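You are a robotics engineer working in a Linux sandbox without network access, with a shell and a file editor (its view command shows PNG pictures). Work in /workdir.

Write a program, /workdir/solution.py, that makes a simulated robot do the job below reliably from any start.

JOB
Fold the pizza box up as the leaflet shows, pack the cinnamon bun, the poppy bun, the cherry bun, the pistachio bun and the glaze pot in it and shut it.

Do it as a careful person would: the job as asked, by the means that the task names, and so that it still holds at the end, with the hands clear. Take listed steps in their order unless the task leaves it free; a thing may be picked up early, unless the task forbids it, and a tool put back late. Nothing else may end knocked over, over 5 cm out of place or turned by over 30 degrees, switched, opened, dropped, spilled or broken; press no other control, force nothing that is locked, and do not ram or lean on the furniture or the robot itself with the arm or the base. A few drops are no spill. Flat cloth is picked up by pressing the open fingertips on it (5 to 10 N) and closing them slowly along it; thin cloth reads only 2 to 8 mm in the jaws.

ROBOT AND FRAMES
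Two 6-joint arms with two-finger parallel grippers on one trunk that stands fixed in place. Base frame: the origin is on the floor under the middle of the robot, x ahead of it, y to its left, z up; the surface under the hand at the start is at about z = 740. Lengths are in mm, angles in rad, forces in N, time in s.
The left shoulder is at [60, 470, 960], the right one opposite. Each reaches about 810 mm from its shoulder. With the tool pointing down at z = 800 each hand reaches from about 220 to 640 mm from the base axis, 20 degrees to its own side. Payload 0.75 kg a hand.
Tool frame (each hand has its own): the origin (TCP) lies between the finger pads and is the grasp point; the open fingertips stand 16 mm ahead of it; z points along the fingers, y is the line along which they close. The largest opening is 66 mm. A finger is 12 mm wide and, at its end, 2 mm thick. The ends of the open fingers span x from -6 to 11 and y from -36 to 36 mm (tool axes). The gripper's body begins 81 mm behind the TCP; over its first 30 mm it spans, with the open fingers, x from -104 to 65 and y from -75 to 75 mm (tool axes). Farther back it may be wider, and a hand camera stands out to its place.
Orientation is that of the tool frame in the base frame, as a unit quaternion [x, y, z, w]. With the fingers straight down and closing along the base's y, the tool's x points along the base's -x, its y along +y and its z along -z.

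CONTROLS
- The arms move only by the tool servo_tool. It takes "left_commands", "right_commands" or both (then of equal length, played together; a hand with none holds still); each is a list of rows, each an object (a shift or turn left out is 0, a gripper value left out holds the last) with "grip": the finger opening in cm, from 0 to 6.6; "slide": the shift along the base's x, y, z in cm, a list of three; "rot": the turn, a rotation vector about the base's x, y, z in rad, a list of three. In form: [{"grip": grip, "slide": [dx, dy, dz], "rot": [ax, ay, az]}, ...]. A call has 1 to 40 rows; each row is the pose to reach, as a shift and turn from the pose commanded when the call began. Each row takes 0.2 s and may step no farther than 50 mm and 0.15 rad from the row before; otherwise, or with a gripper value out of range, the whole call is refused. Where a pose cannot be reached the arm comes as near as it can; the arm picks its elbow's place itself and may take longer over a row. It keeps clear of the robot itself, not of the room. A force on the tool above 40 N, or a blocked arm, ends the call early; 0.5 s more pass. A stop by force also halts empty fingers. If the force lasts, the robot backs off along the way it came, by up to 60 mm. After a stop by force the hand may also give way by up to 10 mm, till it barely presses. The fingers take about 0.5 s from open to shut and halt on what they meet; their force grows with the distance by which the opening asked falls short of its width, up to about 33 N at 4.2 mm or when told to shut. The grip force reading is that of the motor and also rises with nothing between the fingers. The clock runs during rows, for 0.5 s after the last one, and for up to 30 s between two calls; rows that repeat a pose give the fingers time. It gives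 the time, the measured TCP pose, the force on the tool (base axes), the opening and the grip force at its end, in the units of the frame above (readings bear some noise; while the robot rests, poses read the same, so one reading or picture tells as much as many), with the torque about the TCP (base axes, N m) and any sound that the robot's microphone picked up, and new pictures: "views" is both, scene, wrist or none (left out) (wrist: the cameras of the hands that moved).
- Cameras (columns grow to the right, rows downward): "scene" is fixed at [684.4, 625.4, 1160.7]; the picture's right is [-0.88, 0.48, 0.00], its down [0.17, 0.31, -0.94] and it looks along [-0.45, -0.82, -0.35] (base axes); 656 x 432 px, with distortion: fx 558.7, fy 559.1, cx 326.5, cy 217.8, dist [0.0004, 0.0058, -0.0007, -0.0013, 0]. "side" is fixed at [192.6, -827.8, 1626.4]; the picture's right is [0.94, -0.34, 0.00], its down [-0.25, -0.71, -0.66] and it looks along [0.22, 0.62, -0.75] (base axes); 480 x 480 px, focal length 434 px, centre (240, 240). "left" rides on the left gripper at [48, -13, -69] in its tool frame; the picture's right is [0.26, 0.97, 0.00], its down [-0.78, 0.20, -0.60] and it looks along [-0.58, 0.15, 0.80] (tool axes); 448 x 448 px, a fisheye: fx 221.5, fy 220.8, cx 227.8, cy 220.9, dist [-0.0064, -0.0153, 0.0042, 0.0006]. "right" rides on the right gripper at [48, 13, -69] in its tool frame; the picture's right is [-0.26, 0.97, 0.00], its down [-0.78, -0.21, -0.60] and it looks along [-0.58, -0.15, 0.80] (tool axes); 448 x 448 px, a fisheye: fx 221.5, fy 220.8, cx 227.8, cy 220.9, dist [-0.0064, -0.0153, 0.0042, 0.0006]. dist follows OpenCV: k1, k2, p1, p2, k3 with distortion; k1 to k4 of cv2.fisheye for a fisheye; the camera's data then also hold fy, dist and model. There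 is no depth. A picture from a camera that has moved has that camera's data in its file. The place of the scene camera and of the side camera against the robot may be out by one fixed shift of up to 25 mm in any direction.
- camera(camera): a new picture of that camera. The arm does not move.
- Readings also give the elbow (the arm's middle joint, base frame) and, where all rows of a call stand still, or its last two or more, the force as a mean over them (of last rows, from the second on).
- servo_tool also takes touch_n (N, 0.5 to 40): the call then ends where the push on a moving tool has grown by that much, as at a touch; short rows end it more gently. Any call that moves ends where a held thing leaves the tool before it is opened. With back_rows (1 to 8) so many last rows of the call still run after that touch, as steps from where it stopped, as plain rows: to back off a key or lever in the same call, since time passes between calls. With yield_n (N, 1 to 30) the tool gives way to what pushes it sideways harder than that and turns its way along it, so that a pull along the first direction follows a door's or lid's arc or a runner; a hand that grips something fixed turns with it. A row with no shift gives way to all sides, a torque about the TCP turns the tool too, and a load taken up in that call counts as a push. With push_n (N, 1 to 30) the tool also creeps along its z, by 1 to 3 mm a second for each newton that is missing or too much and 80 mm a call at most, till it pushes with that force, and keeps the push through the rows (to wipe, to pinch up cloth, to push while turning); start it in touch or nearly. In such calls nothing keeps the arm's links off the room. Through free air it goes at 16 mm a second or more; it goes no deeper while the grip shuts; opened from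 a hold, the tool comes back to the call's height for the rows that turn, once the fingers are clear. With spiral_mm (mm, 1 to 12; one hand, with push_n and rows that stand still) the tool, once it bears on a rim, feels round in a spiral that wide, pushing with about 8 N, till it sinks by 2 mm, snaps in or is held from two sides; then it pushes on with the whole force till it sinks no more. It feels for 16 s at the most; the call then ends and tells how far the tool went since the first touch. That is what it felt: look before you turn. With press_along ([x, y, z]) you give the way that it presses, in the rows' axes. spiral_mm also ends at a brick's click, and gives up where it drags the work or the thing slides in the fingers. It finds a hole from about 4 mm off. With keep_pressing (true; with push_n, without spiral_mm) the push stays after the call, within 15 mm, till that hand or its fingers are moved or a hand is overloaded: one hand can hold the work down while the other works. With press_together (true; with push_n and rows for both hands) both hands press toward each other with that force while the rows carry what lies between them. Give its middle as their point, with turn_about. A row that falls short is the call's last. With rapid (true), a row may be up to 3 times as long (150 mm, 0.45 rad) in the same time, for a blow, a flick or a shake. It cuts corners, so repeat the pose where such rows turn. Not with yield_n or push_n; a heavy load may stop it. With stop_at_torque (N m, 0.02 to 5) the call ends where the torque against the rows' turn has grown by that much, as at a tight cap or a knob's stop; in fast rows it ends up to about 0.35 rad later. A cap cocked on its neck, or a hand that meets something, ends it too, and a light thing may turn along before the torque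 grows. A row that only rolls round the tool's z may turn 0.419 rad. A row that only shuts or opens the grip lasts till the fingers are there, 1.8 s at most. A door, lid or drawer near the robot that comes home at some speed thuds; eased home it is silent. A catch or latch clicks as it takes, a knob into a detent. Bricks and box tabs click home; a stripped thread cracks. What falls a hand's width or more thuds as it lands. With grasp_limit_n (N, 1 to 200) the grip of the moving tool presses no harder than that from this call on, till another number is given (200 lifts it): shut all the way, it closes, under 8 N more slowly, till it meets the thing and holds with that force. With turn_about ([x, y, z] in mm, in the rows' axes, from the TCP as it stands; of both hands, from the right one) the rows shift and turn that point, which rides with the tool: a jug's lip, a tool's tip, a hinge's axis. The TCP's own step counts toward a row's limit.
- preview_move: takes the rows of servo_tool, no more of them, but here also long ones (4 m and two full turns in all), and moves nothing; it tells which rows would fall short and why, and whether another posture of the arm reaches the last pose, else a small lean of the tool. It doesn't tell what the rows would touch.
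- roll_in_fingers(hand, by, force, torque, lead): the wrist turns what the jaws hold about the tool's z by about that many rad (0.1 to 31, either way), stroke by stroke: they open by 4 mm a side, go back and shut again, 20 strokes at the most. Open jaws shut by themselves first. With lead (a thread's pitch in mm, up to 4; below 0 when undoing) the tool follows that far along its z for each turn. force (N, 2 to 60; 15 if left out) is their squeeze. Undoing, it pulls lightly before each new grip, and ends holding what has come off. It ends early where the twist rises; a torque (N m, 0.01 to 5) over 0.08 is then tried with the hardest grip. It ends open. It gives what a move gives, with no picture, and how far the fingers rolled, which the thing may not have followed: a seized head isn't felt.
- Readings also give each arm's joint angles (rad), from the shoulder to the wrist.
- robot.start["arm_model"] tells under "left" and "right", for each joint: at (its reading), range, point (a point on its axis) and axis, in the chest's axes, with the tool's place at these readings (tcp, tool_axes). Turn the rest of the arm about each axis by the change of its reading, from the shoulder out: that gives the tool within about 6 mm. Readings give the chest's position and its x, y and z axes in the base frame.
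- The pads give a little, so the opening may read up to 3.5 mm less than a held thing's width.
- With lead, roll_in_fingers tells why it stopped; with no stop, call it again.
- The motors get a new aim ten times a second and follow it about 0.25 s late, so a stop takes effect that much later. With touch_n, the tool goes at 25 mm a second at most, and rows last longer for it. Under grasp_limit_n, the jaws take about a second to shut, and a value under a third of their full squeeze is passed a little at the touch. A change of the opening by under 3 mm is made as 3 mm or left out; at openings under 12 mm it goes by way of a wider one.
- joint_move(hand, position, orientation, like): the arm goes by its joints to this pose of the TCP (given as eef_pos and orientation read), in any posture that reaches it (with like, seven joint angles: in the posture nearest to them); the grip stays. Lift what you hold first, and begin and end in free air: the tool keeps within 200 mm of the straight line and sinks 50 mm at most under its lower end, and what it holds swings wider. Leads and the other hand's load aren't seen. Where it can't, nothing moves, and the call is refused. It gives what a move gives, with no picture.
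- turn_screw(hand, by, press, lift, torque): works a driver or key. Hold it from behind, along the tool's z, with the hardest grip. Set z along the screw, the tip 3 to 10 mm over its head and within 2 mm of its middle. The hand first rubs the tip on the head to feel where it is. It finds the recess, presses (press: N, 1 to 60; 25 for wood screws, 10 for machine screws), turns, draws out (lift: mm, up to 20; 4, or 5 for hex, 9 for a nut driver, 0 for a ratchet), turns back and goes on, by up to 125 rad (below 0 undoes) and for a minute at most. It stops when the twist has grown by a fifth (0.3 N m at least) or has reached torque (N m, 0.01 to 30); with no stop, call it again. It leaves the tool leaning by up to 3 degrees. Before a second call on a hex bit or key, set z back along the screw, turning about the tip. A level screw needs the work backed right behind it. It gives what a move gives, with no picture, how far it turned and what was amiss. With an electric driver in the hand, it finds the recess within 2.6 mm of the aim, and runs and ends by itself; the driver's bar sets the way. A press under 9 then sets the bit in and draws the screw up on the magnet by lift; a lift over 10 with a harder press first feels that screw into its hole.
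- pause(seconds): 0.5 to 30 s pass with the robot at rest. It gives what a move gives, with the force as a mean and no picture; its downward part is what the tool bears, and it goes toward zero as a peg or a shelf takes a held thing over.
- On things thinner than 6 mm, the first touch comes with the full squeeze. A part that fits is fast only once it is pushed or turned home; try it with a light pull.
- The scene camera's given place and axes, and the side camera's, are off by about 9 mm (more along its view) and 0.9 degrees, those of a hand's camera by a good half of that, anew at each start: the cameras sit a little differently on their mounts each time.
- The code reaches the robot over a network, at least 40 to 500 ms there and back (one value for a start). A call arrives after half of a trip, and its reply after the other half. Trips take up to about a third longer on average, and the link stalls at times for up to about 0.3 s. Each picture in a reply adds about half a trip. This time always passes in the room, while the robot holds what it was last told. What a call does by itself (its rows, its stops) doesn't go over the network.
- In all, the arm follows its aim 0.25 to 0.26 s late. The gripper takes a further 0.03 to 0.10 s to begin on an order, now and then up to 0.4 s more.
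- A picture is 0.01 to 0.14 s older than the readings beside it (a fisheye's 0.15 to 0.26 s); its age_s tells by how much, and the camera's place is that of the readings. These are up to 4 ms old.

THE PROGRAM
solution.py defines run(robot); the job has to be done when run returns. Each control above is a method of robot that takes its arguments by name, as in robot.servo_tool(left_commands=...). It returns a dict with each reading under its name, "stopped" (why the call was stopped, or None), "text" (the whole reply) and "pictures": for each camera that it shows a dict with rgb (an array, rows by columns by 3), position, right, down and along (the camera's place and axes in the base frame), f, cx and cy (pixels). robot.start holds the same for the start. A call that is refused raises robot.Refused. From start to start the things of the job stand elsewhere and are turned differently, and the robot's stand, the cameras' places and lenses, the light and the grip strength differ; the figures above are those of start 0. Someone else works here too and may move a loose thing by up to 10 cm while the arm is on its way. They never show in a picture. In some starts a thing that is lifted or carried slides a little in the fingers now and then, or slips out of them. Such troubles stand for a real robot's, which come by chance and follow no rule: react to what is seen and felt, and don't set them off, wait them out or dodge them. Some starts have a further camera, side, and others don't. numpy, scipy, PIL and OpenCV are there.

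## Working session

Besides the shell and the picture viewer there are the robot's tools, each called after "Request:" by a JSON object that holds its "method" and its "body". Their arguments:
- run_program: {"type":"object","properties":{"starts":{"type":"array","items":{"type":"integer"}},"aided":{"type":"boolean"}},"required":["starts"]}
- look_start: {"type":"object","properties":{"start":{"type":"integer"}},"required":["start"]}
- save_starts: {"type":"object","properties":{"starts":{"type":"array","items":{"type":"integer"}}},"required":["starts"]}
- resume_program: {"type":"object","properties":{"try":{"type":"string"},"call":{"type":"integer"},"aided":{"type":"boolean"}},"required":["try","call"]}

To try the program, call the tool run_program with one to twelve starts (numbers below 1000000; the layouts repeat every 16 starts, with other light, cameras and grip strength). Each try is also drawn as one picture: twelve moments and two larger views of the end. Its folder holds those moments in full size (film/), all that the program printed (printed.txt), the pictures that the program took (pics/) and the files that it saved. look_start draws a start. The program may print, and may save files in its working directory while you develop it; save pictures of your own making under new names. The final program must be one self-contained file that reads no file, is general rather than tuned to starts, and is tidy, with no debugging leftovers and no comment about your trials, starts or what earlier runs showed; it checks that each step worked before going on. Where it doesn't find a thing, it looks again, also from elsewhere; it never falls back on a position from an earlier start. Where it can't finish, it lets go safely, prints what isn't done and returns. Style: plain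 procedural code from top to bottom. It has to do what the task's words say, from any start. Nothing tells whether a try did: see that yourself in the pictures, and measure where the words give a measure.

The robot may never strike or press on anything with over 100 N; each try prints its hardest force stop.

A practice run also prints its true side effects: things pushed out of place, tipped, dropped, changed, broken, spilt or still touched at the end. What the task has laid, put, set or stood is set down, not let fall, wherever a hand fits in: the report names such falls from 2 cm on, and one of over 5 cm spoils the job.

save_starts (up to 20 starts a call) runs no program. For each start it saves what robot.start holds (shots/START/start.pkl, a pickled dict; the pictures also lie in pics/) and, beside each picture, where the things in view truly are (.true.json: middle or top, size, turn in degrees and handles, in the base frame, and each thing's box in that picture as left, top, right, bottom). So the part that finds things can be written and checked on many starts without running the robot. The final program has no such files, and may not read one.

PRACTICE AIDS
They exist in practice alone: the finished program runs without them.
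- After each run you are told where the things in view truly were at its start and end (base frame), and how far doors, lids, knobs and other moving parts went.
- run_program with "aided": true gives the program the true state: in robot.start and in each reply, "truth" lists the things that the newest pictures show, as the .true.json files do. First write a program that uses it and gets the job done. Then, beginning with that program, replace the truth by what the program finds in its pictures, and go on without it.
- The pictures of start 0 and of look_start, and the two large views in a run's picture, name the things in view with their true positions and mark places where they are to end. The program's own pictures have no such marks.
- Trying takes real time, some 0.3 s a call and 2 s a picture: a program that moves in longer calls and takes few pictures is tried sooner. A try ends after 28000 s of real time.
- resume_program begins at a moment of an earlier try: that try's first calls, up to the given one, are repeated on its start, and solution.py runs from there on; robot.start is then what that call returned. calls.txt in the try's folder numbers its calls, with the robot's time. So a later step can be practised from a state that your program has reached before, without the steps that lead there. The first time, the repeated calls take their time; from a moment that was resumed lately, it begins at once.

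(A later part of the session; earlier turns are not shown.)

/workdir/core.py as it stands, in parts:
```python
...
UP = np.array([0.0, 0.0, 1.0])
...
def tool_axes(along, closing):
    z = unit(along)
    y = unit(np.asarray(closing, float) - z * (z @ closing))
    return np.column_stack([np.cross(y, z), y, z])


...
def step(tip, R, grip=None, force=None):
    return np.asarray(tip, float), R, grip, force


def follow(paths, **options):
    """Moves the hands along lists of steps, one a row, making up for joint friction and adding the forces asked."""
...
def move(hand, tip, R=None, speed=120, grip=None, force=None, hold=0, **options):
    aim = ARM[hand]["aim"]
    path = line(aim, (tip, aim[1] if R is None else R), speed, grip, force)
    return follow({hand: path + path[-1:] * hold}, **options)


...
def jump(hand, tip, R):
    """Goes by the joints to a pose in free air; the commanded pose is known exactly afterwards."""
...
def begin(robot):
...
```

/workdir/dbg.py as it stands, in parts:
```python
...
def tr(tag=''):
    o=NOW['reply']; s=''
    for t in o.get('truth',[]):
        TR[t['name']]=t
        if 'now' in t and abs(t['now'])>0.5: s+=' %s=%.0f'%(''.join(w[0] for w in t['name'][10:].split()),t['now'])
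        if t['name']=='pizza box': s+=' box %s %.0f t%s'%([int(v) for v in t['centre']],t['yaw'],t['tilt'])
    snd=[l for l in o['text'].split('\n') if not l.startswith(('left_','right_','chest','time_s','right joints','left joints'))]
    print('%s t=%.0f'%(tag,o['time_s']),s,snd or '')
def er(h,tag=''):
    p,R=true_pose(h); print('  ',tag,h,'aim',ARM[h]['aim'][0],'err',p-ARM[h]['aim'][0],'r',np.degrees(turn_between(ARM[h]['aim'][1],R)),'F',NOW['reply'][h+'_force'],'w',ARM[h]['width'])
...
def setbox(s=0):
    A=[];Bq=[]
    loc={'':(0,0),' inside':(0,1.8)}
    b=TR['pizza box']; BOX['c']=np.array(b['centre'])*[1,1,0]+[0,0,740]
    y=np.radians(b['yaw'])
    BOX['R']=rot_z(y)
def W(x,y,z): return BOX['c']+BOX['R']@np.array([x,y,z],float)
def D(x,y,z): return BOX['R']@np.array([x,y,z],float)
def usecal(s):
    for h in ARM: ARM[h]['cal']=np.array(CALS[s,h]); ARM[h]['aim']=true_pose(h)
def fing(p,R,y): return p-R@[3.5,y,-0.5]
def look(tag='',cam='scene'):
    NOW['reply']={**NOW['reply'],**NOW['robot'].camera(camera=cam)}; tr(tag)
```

View /workdir/tmp/a.png

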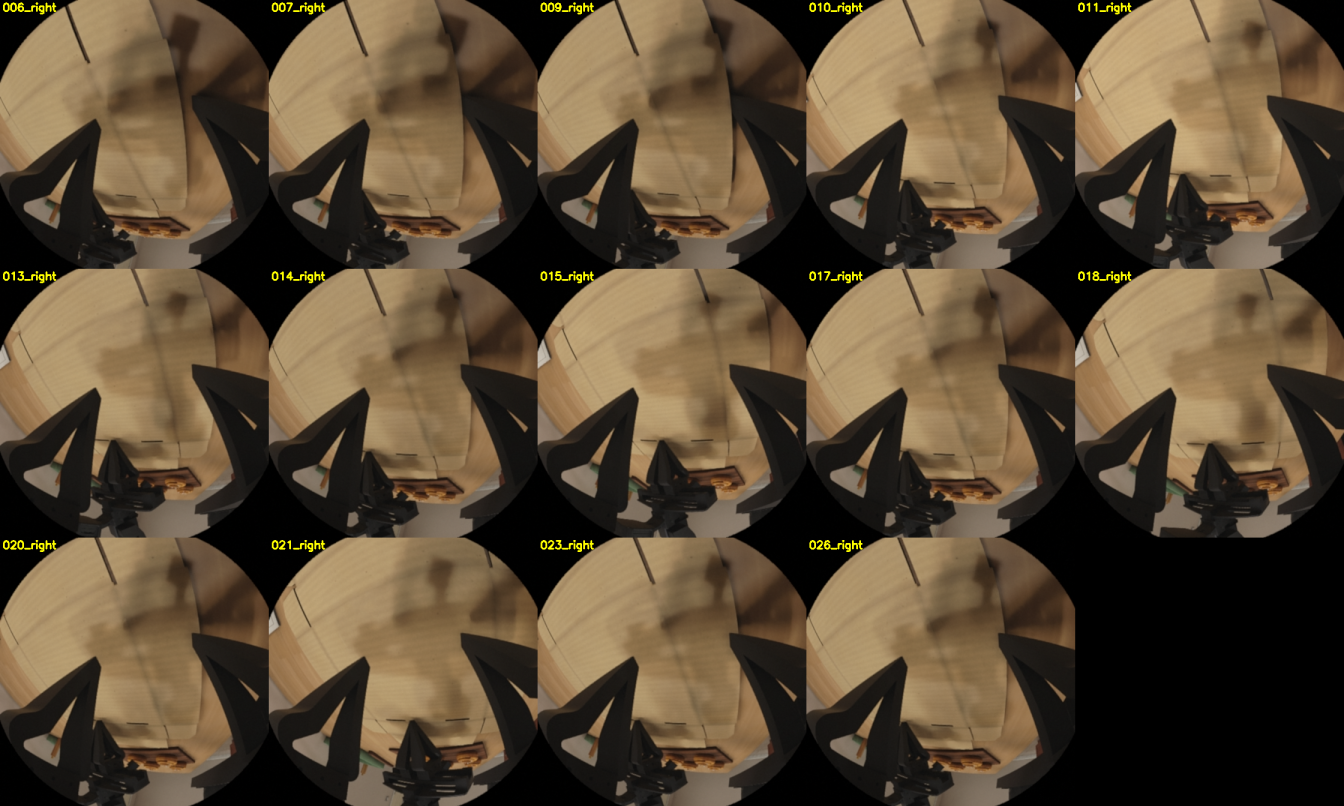

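```bash
cd /workdir; cat core.py dbg.py > solution.py; cat >> solution.py <<'E'
def run(robot):
    begin(robot); tr(); usecal(0); setbox()
    RL=tool_axes([0.2,-0.6,-0.9],[0.85,0.3,0])
    jump('left',W(-35,-65,40),RL)
    move('left',W(-35,-65,8),speed=40,grip=0)
    move('left',W(-35,-65,8),force=-12*UP,hold=2); er('left'); look(); setbox()
    t=np.radians(6)
    RR=tool_axes(D(-np.sin(t),0,-np.cos(t)),D(1,0,0))
    F=lambda r,a,dz=0: fing(W(91.5+r*np.cos(np.radians(a)),-60,r*np.sin(np.radians(a))+dz),RR,33)
    rad=lambda a,f: D(-f*np.cos(np.radians(a)),0,-f*np.sin(np.radians(a)))
    jump('right',F(60,0,30),RR)
    move('right',F(60,0,0),speed=40,force=-1*UP)
    move('right',F(53,0,0),speed=20,force=D(-4,0,-1),hold=2,views='wrist'); er('right');tr()
    for a0,a1 in ((0,10),(10,20),(20,30),(30,45)):
        follow({'right':[step(F(53,a),RR,force=rad(a,4)) for a in np.arange(a0,a1+1,2.5)]},views='wrist'); er('right');tr(a1)
    for top in (60,90,120,150):
        follow({'right':[step(F(44,a),RR) for a in np.arange(45,top+1,5)]},views='wrist'); er('right');tr(top)
        follow({'right':[step(F(44,a),RR) for a in np.arange(top,19,-10)]},views='wrist'); tr('released')
    robot.pause(seconds=10); look('later','right')
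E
```

```text
(no output)
```

Request:
{"method": "run_program", "body": {"starts": [0], "aided": true}}

```text
start 0: the program ran to its end; ended at 51 s after 21 calls; force stops 0; side effects: bun box is still touched; picture: runs/011_start0/film.png
truly, at the start (base frame, mm): pizza box middle [431.0, -176.0, 741.0], turned -175.0 degrees; cinnamon bun middle [328.0, 72.0, 762.0]; pizza box inside top [431.0, -178.0, 743.0], turned -175.0 degrees; poppy bun middle [294.0, 155.0, 762.0]; cherry bun middle [412.0, 106.0, 762.0]; pistachio bun middle [377.0, 189.0, 762.0]; glaze pot middle [495.0, 140.0, 764.0], turned -68.0 degrees; pizza box right front ear middle [302.0, -65.0, 741.0], turned to -0.0 degrees (shut 90.0, open 0.0); pizza box right side middle [313.0, -187.0, 741.0], turned to 0.0 degrees (shut 90.0, open 0.0); pizza box front wall middle [419.0, -54.0, 741.0], turned to -0.0 degrees (shut 90.0, open 0.0); pizza box wall top middle [416.0, -24.0, 741.0], turned to -0.0 degrees (shut 90.0, open 0.0); pizza box inner wall middle [414.0, 5.0, 741.0], turned to 0.0 degrees (shut 90.0, open 0.0); dark serving board middle [394.0, 148.0, 745.0], turned -68.0 degrees; pizza box right back ear middle [325.0, -309.0, 741.0], turned to 0.0 degrees (shut 90.0, open 0.0); pizza box back wall middle [442.0, -299.0, 741.0], turned to -0.0 degrees (shut 90.0, open 0.0); pizza box left front ear middle [537.0, -43.0, 741.0], turned to -0.0 degrees (shut 90.0, open 0.0)
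truly, at the end (base frame, mm): pizza box middle [441.0, -169.0, 741.0], turned -173.0 degrees; cinnamon bun middle [327.0, 74.0, 762.0]; pizza box inside top [441.0, -171.0, 743.0], turned -173.0 degrees; poppy bun middle [294.0, 157.0, 762.0]; cherry bun middle [411.0, 107.0, 762.0]; pistachio bun middle [377.0, 190.0, 762.0]; glaze pot middle [494.0, 141.0, 764.0], turned -68.0 degrees; pizza box front wall middle [425.0, -47.0, 742.0], turned to 0.1 degrees (shut 90.0, open 0.0); pizza box wall top middle [421.0, -17.0, 742.0], turned to -0.1 degrees (shut 90.0, open 0.0); pizza box left front ear middle [542.0, -32.0, 742.0], turned to 0.0 degrees (shut 90.0, open 0.0); pizza box right front ear middle [308.0, -63.0, 743.0], turned to 0.1 degrees (shut 90.0, open 0.0); pizza box right side middle [324.0, -184.0, 743.0], turned to 3.6 degrees (shut 90.0, open 0.0); pizza box left side middle [558.0, -154.0, 742.0], turned to 0.1 degrees (shut 90.0, open 0.0); pizza box inner wall middle [418.0, 12.0, 742.0], turned to -0.0 degrees (shut 90.0, open 0.0); pizza box back wall middle [457.0, -291.0, 741.0], turned to 0.0 degrees (shut 90.0, open 0.0); pizza box right back ear middle [340.0, -306.0, 743.0], turned to 0.0 degrees (shut 90.0, open 0.0)
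truly, parts that move: pizza box right front ear turns from 90 (shut) to 0 (open) degrees: -0 at the start, -0 to 0.1 on the way, 0.1 at the end; pizza box right side turns from 90 (shut) to 0 (open) degrees: 0 at the start, 0 to 17.6 on the way, 3.6 at the end; pizza box front wall turns from 90 (shut) to 0 (open) degrees: -0 at the start, -0 to 0.1 on the way, 0.1 at the end; pizza box wall top turns from 90 (shut) to 0 (open) degrees: -0 at the start, -0.1 to -0 on the way, -0.1 at the end; pizza box inner wall turns from 90 (shut) to 0 (open) degrees: 0 at the start, 0 to 0 on the way, -0 at the end; pizza box right back ear turns from 90 (shut) to 0 (open) degrees: 0 at the start, 0 to 0 on the way, 0 at the end; pizza box back wall turns from 90 (shut) to 0 (open) degrees: -0 at the start, -0 to -0 on the way, 0 at the end; pizza box left front ear turns from 90 (shut) to 0 (open) degrees: -0 at the start, -0 to -0 on the way, 0 at the end
[431, -176, 741] -175 t0 
SHORT None ['left hand out of reach, approached as far as the arm can: row 2 (row 2: joint 2 at its end (1 is at the shoulder); short by 20.0 mm and 0.035 rad)']
    left aim [ 461.  -108.2  748.3] err [0. 0. 0.] r [0. 0. 0.] F [20.7, -25.4, 17.8] w 0.0
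 t=5  box [431, -177, 741] -175 t0 ['taken']
    right aim [ 314.3 -123.5  743. ] err [ 0.1 -1.4  0.5] r [-0.3  0.1  0.8] F [-18.9, -11.7, 9.1] w 66.0
 t=10  box [430, -176, 741] -175 t0 
    right aim [ 315.1 -123.4  752.2] err [-0.8 -1.6 -6.2] r [-0.4  0.2  0.5] F [-9.2, 1.7, -10.1] w 66.0
10 t=12  box [431, -176, 741] -175 t0 rs=3 
    right aim [ 317.4 -123.2  761.1] err [-2.  -1.8 -7.5] r [-0.7  0.4  0.2] F [-9.6, 1.9, -10.3] w 66.0
20 t=14  box [431, -176, 741] -175 t0 rs=11 
    right aim [ 321.3 -122.9  769.5] err [ -5.   -2.3 -10. ] r [-1.   0.7  0.2] F [-11.2, 0.0, -10.7] w 66.0
30 t=16  box [431, -176, 741] -175 t0 rs=18 
    right aim [ 329.7 -122.1  780.4] err [ 7.  -4.9 -4.6] r [-0.1 -0.5 -0.3] F [-0.4, 0.1, -6.1] w 66.0
45 t=18  box [431, -176, 741] -175 t0 rs=4 
    right aim [ 345.1 -120.8  781.1] err [0.2 0.5 0.3] r [0.  0.2 0.1] F [-5.4, -7.8, 2.8] w 66.0
60 t=20  box [431, -176, 741] -175 t0 rs=4 
released t=21  box [431, -176, 741] -175 t0 rs=4 
    right aim [ 367.1 -118.9  787. ] err [-0.2 -0.2 -0.1] r [ 0.1  0.2 -0.1] F [-6.9, -8.9, 2.2] w 66.0
90 t=24  box [431, -176, 741] -175 t0 rs=4 
released t=27  box [431, -176, 741] -175 t0 rs=4 
    right aim [ 389.  -116.9  781.1] err [-11.7   5.5   3. ] r [-0.1  0.6  0.8] F [-25.3, -16.3, 11.4] w 65.8
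120 t=31  box [434, -173, 741] -174 t0 rs=4 
released t=34  box [434, -173, 741] -174 t0 rs=4 
SHORT None ['right hand out of reach, approached as far as the arm can: row 20 (row 20: the arm would meet the other arm; short by 6.0 mm and 0.0 rad)']
    right aim [ 386.  -107.7  781.3] err [0. 0. 0.] r [0. 0. 0.] F [-26.6, -16.5, 12.1] w 66.0
150 t=39  box [440, -170, 741] -173 t0 rs=4 ['right hand out of reach, approached as far as the arm can: row 20 (row 20: the arm would meet the other arm; short by 6.0 mm and 0.0 rad)']
SHORT None ['right hand out of reach, approached as far as the arm can: row 1 (row 1: the arm would meet the other arm; short by 27.0 mm and 0.017 rad)']
released t=40  box [440, -170, 741] -173 t0 rs=4 ['right hand out of reach, approached as far as the arm can: row 1 (row 1: the arm would meet the other arm; short by 27.0 mm and 0.017 rad)']
later t=40  box [441, -169, 741] -173 t0 rs=4 ['taken']
```

```bash
cd /workdir && cat core.py && cat dbg.py && ls
```

```text
import numpy as np
import cv2
from scipy.ndimage import map_coordinates, gaussian_filter1d
from scipy.optimize import least_squares
from scipy.spatial.transform import Rotation

TABLE = 740.0
UP = np.array([0.0, 0.0, 1.0])
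TIP = 16.0
JOINT_LO = np.array([-3.054, -1.815, 0.035, -3.054, -1.832, -3.054])
JOINT_HI = np.array([3.054, 1.221, 3.106, 3.054, 2.199, 3.054])
JOINT_STIFFNESS = np.array([57.0, 105.0, 170.0, 25.0, 32.0, 8.0])
ARM = {}
NOW = {}


class Stuck(Exception):
    """The job can't be carried on."""


def unit(v):
    v = np.asarray(v, float)
    return v / np.linalg.norm(v)


def rot_x(a):
    return np.array([[1, 0, 0], [0, np.cos(a), -np.sin(a)], [0, np.sin(a), np.cos(a)]])


def rot_y(a):
    return np.array([[np.cos(a), 0, np.sin(a)], [0, 1, 0], [-np.sin(a), 0, np.cos(a)]])


def rot_z(a):
    return np.array([[np.cos(a), -np.sin(a), 0], [np.sin(a), np.cos(a), 0], [0, 0, 1]])


def turn(rotvec):
    return Rotation.from_rotvec(rotvec).as_matrix()


def turn_between(R0, R1):
    return Rotation.from_matrix(R1 @ R0.T).as_rotvec()


def tool_axes(along, closing):
    z = unit(along)
    y = unit(np.asarray(closing, float) - z * (z @ closing))
    return np.column_stack([np.cross(y, z), y, z])


def forward(hand, q, jacobian=False):
    """Fingertip pose of an ideal arm at the joint angles q."""
    s = -1 if hand == "left" else 1
    shoulder = np.array([60.0, -470.0 * s, 960.0])
    R1 = rot_z(s * q[0])
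    R2 = R1 @ rot_y(q[1])
    elbow = shoulder + R2 @ [59.7, 0, 300]
    R3 = R2 @ rot_y(q[2])
    wrist = elbow + 300 * R3[:, 2]
    R4 = R3 @ rot_z(s * q[3])
    R = R4 @ rot_y(q[4]) @ rot_z(s * q[5])
    tip = wrist + (199.7 + TIP) * R[:, 2]
    if not jacobian:
        return tip, R
    axes = np.array([s * UP, R1[:, 1], R1[:, 1], s * R3[:, 2], R4[:, 1], s * R[:, 2]])
    return np.cross(axes, tip - np.array([shoulder, shoulder, elbow, wrist, wrist, wrist])).T


def inverse(hand, tip, R):
    """Joint angles of an ideal arm for a fingertip pose, or None beyond its reach."""
    s = -1 if hand == "left" else 1
    w = tip - (199.7 + TIP) * R[:, 2] - [60.0, -470.0 * s, 960.0]
    upper, fore, kink = np.hypot(59.7, 300), 300.0, np.arctan2(59.7, 300)
    c = (w @ w - upper ** 2 - fore ** 2) / (2 * upper * fore)
    if abs(c) > 1:
        return None
    bend, heading = np.arccos(c), np.arctan2(w[1], w[0])
    q2 = np.arctan2(np.hypot(w[0], w[1]), w[2]) - np.arctan2(fore * np.sin(bend), upper + fore * c) - kink
    M = (rot_z(heading) @ rot_y(q2 + bend + kink)).T @ R
    return np.array([s * heading, q2, bend + kink, s * np.arctan2(M[1, 2], M[0, 2]),
                     np.arccos(np.clip(M[2, 2], -1, 1)), s * np.arctan2(M[2, 1], -M[2, 0])])


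def true_pose(hand, q=None, cal=None):
    """Calibrated fingertip pose. cal: joint offsets (6), shift of the arm (3), camera shift (3) and turn (3)."""
    cal = ARM[hand]["cal"] if cal is None else cal
    tip, R = forward(hand, (ARM[hand]["q"] if q is None else q) + cal[:6])
    return tip + cal[6:9], R


def joints_for(hand, tip, R):
    cal = ARM[hand]["cal"]
    q = inverse(hand, np.asarray(tip, float) - cal[6:9], R)
    return None if q is None else q - cal[:6]


def reachable(hand, tip, R, margin=0.05):
    q = joints_for(hand, tip, R)
    return q is not None and q[4] > 0.2 and bool(((q > JOINT_LO + margin) & (q < JOINT_HI - margin)).all())


def joint_lag(q, side):
    """Reading minus command that friction leaves; side is +1 for a joint that was rising, -1 for a falling one."""
    radius = 306 * np.sin(q[1] + 0.196) + 300 * np.sin(q[1] + q[2])
    rising = np.array([-3.0, 2.5, -2.0, -4.0, -4.5, -5.0])
    falling = np.array([2.5, np.clip(10 + 0.07 * radius, 25, 43), 13.0, 3.5, 6.0, 4.0])
    return (rising * (1 + side) + falling * (1 - side)) / 2000


def take(reply):
    NOW["reply"] = reply
    for hand, arm in ARM.items():
        arm["q"] = np.array(reply[hand + "_joint angles"], float)[[0, 1, 3, 4, 5, 6]]
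        arm["width"] = reply[hand + "_grip_width"]
    return reply


def send(commands, **options):
    """Plays equally long lists of (joint command, opening) for one or both hands."""
    poses = {}
    for hand, steps in commands.items():
        poses[hand] = [forward(hand, q) + (grip,) for q, grip in steps]
        poses[hand] = [(tip - TIP * R[:, 2], R, grip) for tip, R, grip in poses[hand]]
    rows = {hand: [] for hand in poses}
    count = len(next(iter(poses.values())))
    for i in range(count):
        before = {hand: poses[hand][i - 1] if i else ARM[hand]["sent"] for hand in poses}
        parts = 1 + int(max(max(np.linalg.norm(poses[hand][i][0] - before[hand][0]) / 48,
                                np.linalg.norm(turn_between(before[hand][1], poses[hand][i][1])) / 0.145) for hand in poses))
        for hand in poses:
            (p0, R0), (p1, R1, grip) = before[hand][:2], poses[hand][i]
            rows[hand] += [(p0 + (p1 - p0) * u, turn(turn_between(R0, R1) * u) @ R0, grip) for u in np.arange(1, parts + 1) / parts]
    count = len(next(iter(rows.values())))
    for first in range(0, count, 40):
        call = dict(options)
        if first + 40 < count:
            call.pop("views", None)
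        for hand in rows:
            p0, R0 = ARM[hand]["sent"]
            call[hand + "_commands"] = [{"slide": ((p - p0) / 10).tolist(), "rot": turn_between(R0, R).tolist(), "grip": grip / 10}
                                        for p, R, grip in rows[hand][first:first + 40]]
            ARM[hand]["sent"] = rows[hand][first:first + 40][-1][:2]
        reply = take(NOW["robot"].servo_tool(**call))
        if reply["stopped"] or "out of reach" in reply["text"]:
            print("SHORT", reply["stopped"], [l for l in reply["text"].split("\n") if "out of reach" in l])
            for hand in rows:
                if reply["stopped"] or hand + " hand out of reach" in reply["text"]:
                    arm = ARM[hand]
                    tip, R = forward(hand, arm["q"] - joint_lag(arm["q"], arm["side"]))
                    arm["sent"], arm["aim"], arm["trim"] = (tip - TIP * R[:, 2], R), true_pose(hand), np.zeros(6)
            return False
    return True


def step(tip, R, grip=None, force=None):
    return np.asarray(tip, float), R, grip, force


def follow(paths, **options):
    """Moves the hands along lists of steps, one a row, making up for joint friction and adding the forces asked."""
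    count = max(len(path) for path in paths.values())
    commands = {}
    for hand, path in paths.items():
        arm = ARM[hand]
        before = joints_for(hand, *arm["aim"])
        before = arm["q"] if before is None else before
        commands[hand] = []
        for tip, R, grip, force in path + path[-1:] * (count - len(path)):
            q = joints_for(hand, tip, R)
            if q is None:
                raise Stuck("a place is out of the %s hand's reach" % hand)
            arm["side"] = np.clip(arm["side"] + (q - before) / 0.0015, -1, 1)
            arm["trim"] = arm["trim"] * np.exp(-np.abs(q - before) / 0.03)
            arm["grip"] = arm["grip"] if grip is None else grip
            command = q - joint_lag(q, arm["side"]) + arm["trim"]
            if force is not None:
                command = command + forward(hand, q, True).T @ force / 1000 / JOINT_STIFFNESS
            commands[hand].append((command, arm["grip"]))
            before = q
        arm["aim"] = path[-1][:2]
    return send(commands, **options)


def line(start, end, speed=120, grip=None, force=None):
    """Steps from one pose to another at about that many mm a second."""
    (p0, R0), (p1, R1) = start[:2], end[:2]
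    p1, spin = np.asarray(p1, float), turn_between(R0, R1)
    count = int(np.ceil(max(np.linalg.norm(p1 - p0) / (0.2 * speed), np.linalg.norm(spin) / min(0.125, speed / 600), 0.5)))
    return [step(p0 + (p1 - p0) * u, turn(spin * u) @ R0, grip, force) for u in np.arange(1, count + 1) / count]


def move(hand, tip, R=None, speed=120, grip=None, force=None, hold=0, **options):
    aim = ARM[hand]["aim"]
    path = line(aim, (tip, aim[1] if R is None else R), speed, grip, force)
    return follow({hand: path + path[-1:] * hold}, **options)


def settle(hand, tolerance=1.2, tries=3):
    """In free air, trims the joint commands till the fingertips are at their aim."""
    arm = ARM[hand]
    for _ in range(tries):
        if np.linalg.norm(true_pose(hand)[0] - arm["aim"][0]) < tolerance:
            break
        miss = joints_for(hand, *arm["aim"]) - arm["q"]
        off = np.abs(miss) > 0.0012
        onward = off & (miss * arm["side"] > 0)
        arm["trim"] = np.where(onward, arm["trim"] + np.clip(miss, -0.02, 0.02), np.where(off, 0, arm["trim"]))
        arm["side"] = np.where(off, np.sign(miss), arm["side"])
        follow({hand: [step(*arm["aim"])] * 2})
    return np.linalg.norm(true_pose(hand)[0] - arm["aim"][0])


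def jump(hand, tip, R):
    """Goes by the joints to a pose in free air; the commanded pose is known exactly afterwards."""
    arm = ARM[hand]
    q = joints_for(hand, tip, R)
    arm["side"], arm["trim"] = np.sign(q - arm["q"]), np.zeros(6)
    command = q - joint_lag(q, arm["side"])
    p, Rc = forward(hand, command)
    p = p - TIP * Rc[:, 2]
    take(NOW["robot"].joint_move(hand=hand, position=p.tolist(), orientation=Rotation.from_matrix(Rc).as_quat().tolist(),
                                 like=np.insert(command, 2, 0).tolist()))
    arm["sent"], arm["aim"] = (p, Rc), (np.asarray(tip, float), R)


def begin(robot):
    NOW["robot"] = robot
    for hand in ("left", "right"):
        ARM[hand] = {"cal": np.zeros(15), "side": np.zeros(6), "trim": np.zeros(6), "grip": 66.0}
    take(robot.start)
    for hand, arm in ARM.items():
        arm["aim"] = true_pose(hand)
        arm["sent"] = (arm["aim"][0] - TIP * arm["aim"][1][:, 2], arm["aim"][1])
import pickle
np.set_printoptions(precision=1,suppress=True,linewidth=200)
TR={}
def tr(tag=''):
    o=NOW['reply']; s=''
    for t in o.get('truth',[]):
        TR[t['name']]=t
        if 'now' in t and abs(t['now'])>0.5: s+=' %s=%.0f'%(''.join(w[0] for w in t['name'][10:].split()),t['now'])
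        if t['name']=='pizza box': s+=' box %s %.0f t%s'%([int(v) for v in t['centre']],t['yaw'],t['tilt'])
    snd=[l for l in o['text'].split('\n') if not l.startswith(('left_','right_','chest','time_s','right joints','left joints'))]
    print('%s t=%.0f'%(tag,o['time_s']),s,snd or '')
def er(h,tag=''):
    p,R=true_pose(h); print('  ',tag,h,'aim',ARM[h]['aim'][0],'err',p-ARM[h]['aim'][0],'r',np.degrees(turn_between(ARM[h]['aim'][1],R)),'F',NOW['reply'][h+'_force'],'w',ARM[h]['width'])
CALS= {(0, 'right'): [-0.00945, -0.00272, 0.00386, 0.03703, -0.01185, 0.01735, -0.86276, -2.7309, 0.32524, -4.55429, -3.57339, 9.79986, -0.00062, -0.02345, 0.01875], (0, 'left'): [0.00781, 0.00112, -0.01235, -0.00622, 0.01618, -0.02214, 2.59882, 2.46937, -1.66987, -1.69764, 0.11549, -2.49272, -0.00095, -0.00944, 0.02256], (3, 'right'): [-0.00918, -0.002, -0.00045, 0.03591, 0.03202, -0.02601, 5.79795, -2.69412, -0.28994, 8.14306, -4.39379, -6.23499, 0.00788, -0.00051, 0.00697], (3, 'left'): [0.01646, 0.00814, -0.00743, -0.05152, -0.002, -0.0161, 0.04589, -1.62392, -2.0177, -0.72513, 1.94099, 6.39648, -0.00877, 0.00243, 0.01141], (15, 'right'): [-0.00923, -0.00053, 0.00612, 0.02368, -0.04798, 0.00257, -7.71209, -0.28298, 1.62472, -2.38419, 8.28306, 2.00787, -0.00103, 0.02841, -0.02945], (15, 'left'): [-0.0085, -0.00835, 0.01093, 0.03287, 0.00428, -0.0254, 3.75221, -0.00657, -4.05883, 0.62442, -0.16573, -4.62412, -0.00273, -0.00822, 0.02556]}

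BOX={}
def setbox(s=0):
    A=[];Bq=[]
    loc={'':(0,0),' inside':(0,1.8)}
    b=TR['pizza box']; BOX['c']=np.array(b['centre'])*[1,1,0]+[0,0,740]
    y=np.radians(b['yaw'])
    BOX['R']=rot_z(y)
def W(x,y,z): return BOX['c']+BOX['R']@np.array([x,y,z],float)
def D(x,y,z): return BOX['R']@np.array([x,y,z],float)
def usecal(s):
    for h in ARM: ARM[h]['cal']=np.array(CALS[s,h]); ARM[h]['aim']=true_pose(h)
def fing(p,R,y): return p-R@[3.5,y,-0.5]
def look(tag='',cam='scene'):
    NOW['reply']={**NOW['reply'],**NOW['robot'].camera(camera=cam)}; tr(tag)

cal1.py
cal1_lib.py
cal2.py
cam.py
core.py
dbg.py
fit0.py
kin.py
lib0.py
mont.py
pics
pm.py
runs
shots
solution.py
start0
tmp
```

```bash
cd /workdir && cat cam.py fit0.py && sed -n '/^def run/,$p' solution.py
```

```text
import numpy as np, cv2, json, glob
from scipy.spatial.transform import Rotation as Rot
np.set_printoptions(precision=1,suppress=True,linewidth=200)
def load(base):
    d=json.load(open(base+'.json'))
    for k in ('position','right','down','along','dist'):
        if k in d: d[k]=np.array(d[k],float)
    d['rgb']=cv2.imread(base+'.png')[:,:,::-1].copy()
    return d
def camRT(p):
    R=np.column_stack([p['right'],p['down'],p['along']]); u,s,v=np.linalg.svd(R)
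    return u@v,np.array(p['position'],float)
def projc(p,Q):
    x,y,z=Q[...,0],Q[...,1],Q[...,2]
    fy=p.get('fy',p['f'])
    if p.get('model')=='fisheye':
        r=np.hypot(x,y)+1e-9; th=np.arctan2(r,z); k=p['dist']; t2=th*th
        s=th*(1+t2*(k[0]+t2*(k[1]+t2*(k[2]+t2*k[3]))))/r
        return np.stack([p['cx']+p['f']*x*s,p['cy']+fy*y*s],-1)
    z=np.maximum(z,1e-3); a=x/z;b=y/z
    if 'dist' in p:
        k=p['dist']; r2=np.minimum(a*a+b*b,4); s=1+r2*(k[0]+r2*(k[1]+r2*k[4]))
        a,b=a*s+2*k[2]*a*b+k[3]*(r2+2*a*a),b*s+k[2]*(r2+2*b*b)+2*k[3]*a*b
    return np.stack([p['cx']+p['f']*a,p['cy']+fy*b],-1)
def proj(p,P,RT=None):
    R,t=RT or camRT(p)
    return projc(p,(np.asarray(P,float)-t)@R)
def Rz(a): return np.array([[np.cos(a),-np.sin(a),0],[np.sin(a),np.cos(a),0],[0,0,1]])
def rectify(p,c,yaw,xr,yr,s,RT=None):
    X,Y=np.meshgrid(np.arange(xr[0],xr[1],1/s),np.arange(yr[0],yr[1],1/s),indexing='ij')
    P=np.stack([X,Y,0*X],-1)@Rz(yaw).T+c
    uv=proj(p,P,RT).astype(np.float32)
    return cv2.remap(p['rgb'],uv[...,0],uv[...,1],cv2.INTER_CUBIC)
from cam import *
from scipy.ndimage import map_coordinates, gaussian_filter1d
import pickle
HALF=[(0,-206),(33,-206),(34,-209),(66,-209),(67,-206),(86,-206),(88.7,-156),(94,-152.5),(132.5,-152.5),(142.5,-133),(142.5,-94),(144.5,-93),(144.5,93),(142.5,94),(142.5,133),(132.5,152.5),(94,152.5),(87,156.5),(97,159.5),(107,168.5),(115,180.5),(131.5,206.5),(131.5,309.5),(87,326.5),(81.5,333.5),(70,377.7),(0,377.7)]
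CRE=[((91.5,-93),(91.5,93)),((0,96.5),(88,96.5)),((0,149.7),(86,149.7)),((0,333.4),(82,333.4)),((87,158),(87,328)),((0,-96.5),(30,-96.5)),((95,93.3),(140,93.3)),((95,-93.3),(140,-93.3)),((93,-148),(93,-98)),((93,148),(93,98)),((36,-89.8),(66,-89.8))]
def samples(step=7):
    P=[];N=[];K=[]
    for kind,segs in ((0,list(zip(HALF,HALF[1:]))),(1,CRE)):
        for a,b in segs:
            a=np.array(a,float);b=np.array(b,float);L=np.linalg.norm(b-a)
            if L<12: continue
            n=int(L//step); d=(b-a)/L
            for u in (np.arange(n)+.5)/n:
                for s in (1,-1):
                    P.append(np.r_[(a+(b-a)*u)*[s,1],3]); N.append([-d[1]*s,d[0],0]); K.append(kind)
    return np.array(P),np.array(N),np.array(K)
def chans(rgb):
    x=np.log(cv2.GaussianBlur(rgb.astype(np.float32),(0,0),0.7)+4)
    C=(x[...,1]-x[...,0])-.45*(x[...,2]-x[...,1]); Y=x[...,:2].mean(-1)
    bad=cv2.dilate((rgb.max(-1)<55).astype(np.uint8),np.ones((1,1)))
    bad=cv2.dilate(cv2.morphologyEx(bad,cv2.MORPH_OPEN,np.ones((7,7))),np.ones((7,7)))
    return C,Y,bad
def fit(p,R,t,P,N,K,sched=(20,14,9,6,4,3,2,1.5,1.5)):
    C,Y,bad=chans(p['rgb']); H,W=C.shape
    T=np.cross(N,[0,0,1])
    for sig in sched:
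        uv=proj(p,P,(R,t)); tu=proj(p,P+T,(R,t))-uv; tu/=np.linalg.norm(tu,axis=1)[:,None]
        n=np.c_[-tu[:,1],tu[:,0]]; n*=np.sign(((proj(p,P+N,(R,t))-uv)*n).sum(1))[:,None]
        r=int(2.5*sig+4); d=np.arange(-r,r+.1,0.5)
        g=uv[:,None,None,:]+d[None,:,None,None]*n[:,None,None,:]+np.arange(-3,4,1.5)[None,None,:,None]*tu[:,None,None,:]
        co=[g[...,1],g[...,0]]
        c=map_coordinates(C,co,order=1).mean(2); y=map_coordinates(Y,co,order=1).mean(2); b=map_coordinates(bad,co,order=0,cval=1).max(2)
        s0=gaussian_filter1d(c,2.4,order=1,axis=1)/0.006; s1=gaussian_filter1d(y,2.6,order=2,axis=1)/0.003
        s=np.clip(np.where(K[:,None]==0,s0,s1),0,None)*(1-b)
        pk=np.zeros_like(s); pk[:,1:-1]=(s[:,1:-1]>s[:,:-2])&(s[:,1:-1]>=s[:,2:])&(b[:,2:]==0)&(b[:,:-2]==0)
        off=np.zeros_like(s); off[:,1:-1]=.25*(s[:,:-2]-s[:,2:])/np.minimum(s[:,:-2]-2*s[:,1:-1]+s[:,2:],-1e-9)
        D=d+off*pk; sc=pk*s**3/(0.4+s**3)
        Q=(P-t)@R; J=np.zeros((len(P),6))
        for k in range(6):
            e=np.zeros(6); e[k]=1
            J[:,k]=((projc(p,Q-e[:3]*.1-np.cross(e[3:]*1e-3,Q))-uv)*n).sum(1)/(.1 if k<3 else 1e-3)
        x=np.zeros(6); pr=np.diag(1/np.array([10,10,10,.06,.06,.06])**2)
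        for it in range(5):
            w=sc*np.exp(-.5*((D-(J@x)[:,None])/sig)**2); ws=w.sum(1); m=(w*D).sum(1)/(ws+1e-9); ww=ws/(ws+0.15)
            Hs=J.T@(J*ww[:,None]); x=np.linalg.solve(Hs+pr*sig**2,J.T@(ww*m))
        t=t+R@x[:3]; R=R@Rot.from_rotvec(x[3:]).as_matrix()
    vis=b[:,len(d)//2]==0
    return R,t,ww[vis].mean(),vis.sum(),np.sqrt(((m-J@x)**2*ww).sum()/ww.sum()),Hs
def boxpose(TR):
    A=[];Bq=[]
    loc={'':(0,0),' right front ear':(118,-122.6),' left front ear':(-118,-122.6),' right side':(118,0),' left side':(-118,0),' front wall':(0,-123.2),' wall top':(0,-153),' inner wall':(0,-182.3),' back wall':(0,123.2),' right back ear':(118,122.6),' left back ear':(-118,122.6)}
    for k,v in loc.items():
        if 'pizza box'+k in TR: A.append(complex(*v)); Bq.append(complex(*TR['pizza box'+k]['centre'][:2]))
    A=np.array(A);Bq=np.array(Bq); r=((Bq-Bq.mean())*np.conj(A-A.mean())).sum(); r/=abs(r); c=Bq.mean()-r*A.mean()
    return np.array([c.real,c.imag,740]),np.angle(r)
if __name__=='__main__':
    P0,N0,K=samples(); acc=0;cnt=0; OUT={}
    for s in (0,3,15):
        TR,L=pickle.load(open(f'runs/007_start{s}/log.pkl','rb')); c,yaw=boxpose(TR); B=Rz(yaw)
        for a in L:
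            p=a['pic']; R0,t0=camRT(p)
            R,t,q,nv,rms,Hs=fit(p,R0,t0,P0@B.T+c,N0@B.T,K)
            a.update(Rc=R,tc=t,qual=q,nv=nv,Hs=Hs)
            if 0: print(s,a['h'],'%.2f %d %.2f'%(q,nv,rms),(t-t0)@R0,np.degrees(Rot.from_matrix(R0.T@R).as_rotvec()))
            if q>0.6 and a['h']=='right':
                im=rectify(p,c+[0,0,3],yaw,(-160,160),(-225,395),3,(R,t)).astype(np.float32)
                X,Y=np.meshgrid(np.arange(-160,160,1/3),np.arange(-225,395,1/3),indexing='ij'); Pw=np.stack([X,Y,0*X],-1)@B.T+c
                dd=np.linalg.norm(Pw-t,axis=-1); w=((t[2]-743)/dd)**4/dd**4*cv2.erode((im.max(-1)>70).astype(np.uint8),np.ones((31,31)))
                acc=acc+im*w[...,None]; cnt=cnt+w
        OUT[s]=(c,yaw,L)
    pickle.dump(OUT,open('tmp/calib.pkl','wb'))
    im=(acc+acc[::-1])/(cnt+cnt[::-1]+1e-20)[...,None]; im=np.clip((im-im.mean((0,1)))*3+im.mean((0,1)),0,255).astype(np.uint8)[:,:,::-1].copy()
    f=lambda x,y:(int((y+225)*3),int((x+160)*3))
    for a,b in list(zip(HALF,HALF[1:]))+CRE: cv2.line(im,f(-a[0],a[1]),f(-b[0],b[1]),(255,0,0),1)
    cv2.imwrite('tmp/a.png',im)
def run(robot):
    begin(robot); tr(); usecal(0); setbox()
    RL=tool_axes([0.2,-0.6,-0.9],[0.85,0.3,0])
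    jump('left',W(-35,-65,40),RL)
    move('left',W(-35,-65,8),speed=40,grip=0)
    move('left',W(-35,-65,8),force=-12*UP,hold=2); er('left'); look(); setbox()
    t=np.radians(6)
    RR=tool_axes(D(-np.sin(t),0,-np.cos(t)),D(1,0,0))
    F=lambda r,a,dz=0: fing(W(91.5+r*np.cos(np.radians(a)),-60,r*np.sin(np.radians(a))+dz),RR,33)
    rad=lambda a,f: D(-f*np.cos(np.radians(a)),0,-f*np.sin(np.radians(a)))
    jump('right',F(60,0,30),RR)
    move('right',F(60,0,0),speed=40,force=-1*UP)
    move('right',F(53,0,0),speed=20,force=D(-4,0,-1),hold=2,views='wrist'); er('right');tr()
    for a0,a1 in ((0,10),(10,20),(20,30),(30,45)):
        follow({'right':[step(F(53,a),RR,force=rad(a,4)) for a in np.arange(a0,a1+1,2.5)]},views='wrist'); er('right');tr(a1)
    for top in (60,90,120,150):
        follow({'right':[step(F(44,a),RR) for a in np.arange(45,top+1,5)]},views='wrist'); er('right');tr(top)
        follow({'right':[step(F(44,a),RR) for a in np.arange(top,19,-10)]},views='wrist'); tr('released')
    robot.pause(seconds=10); look('later','right')
```

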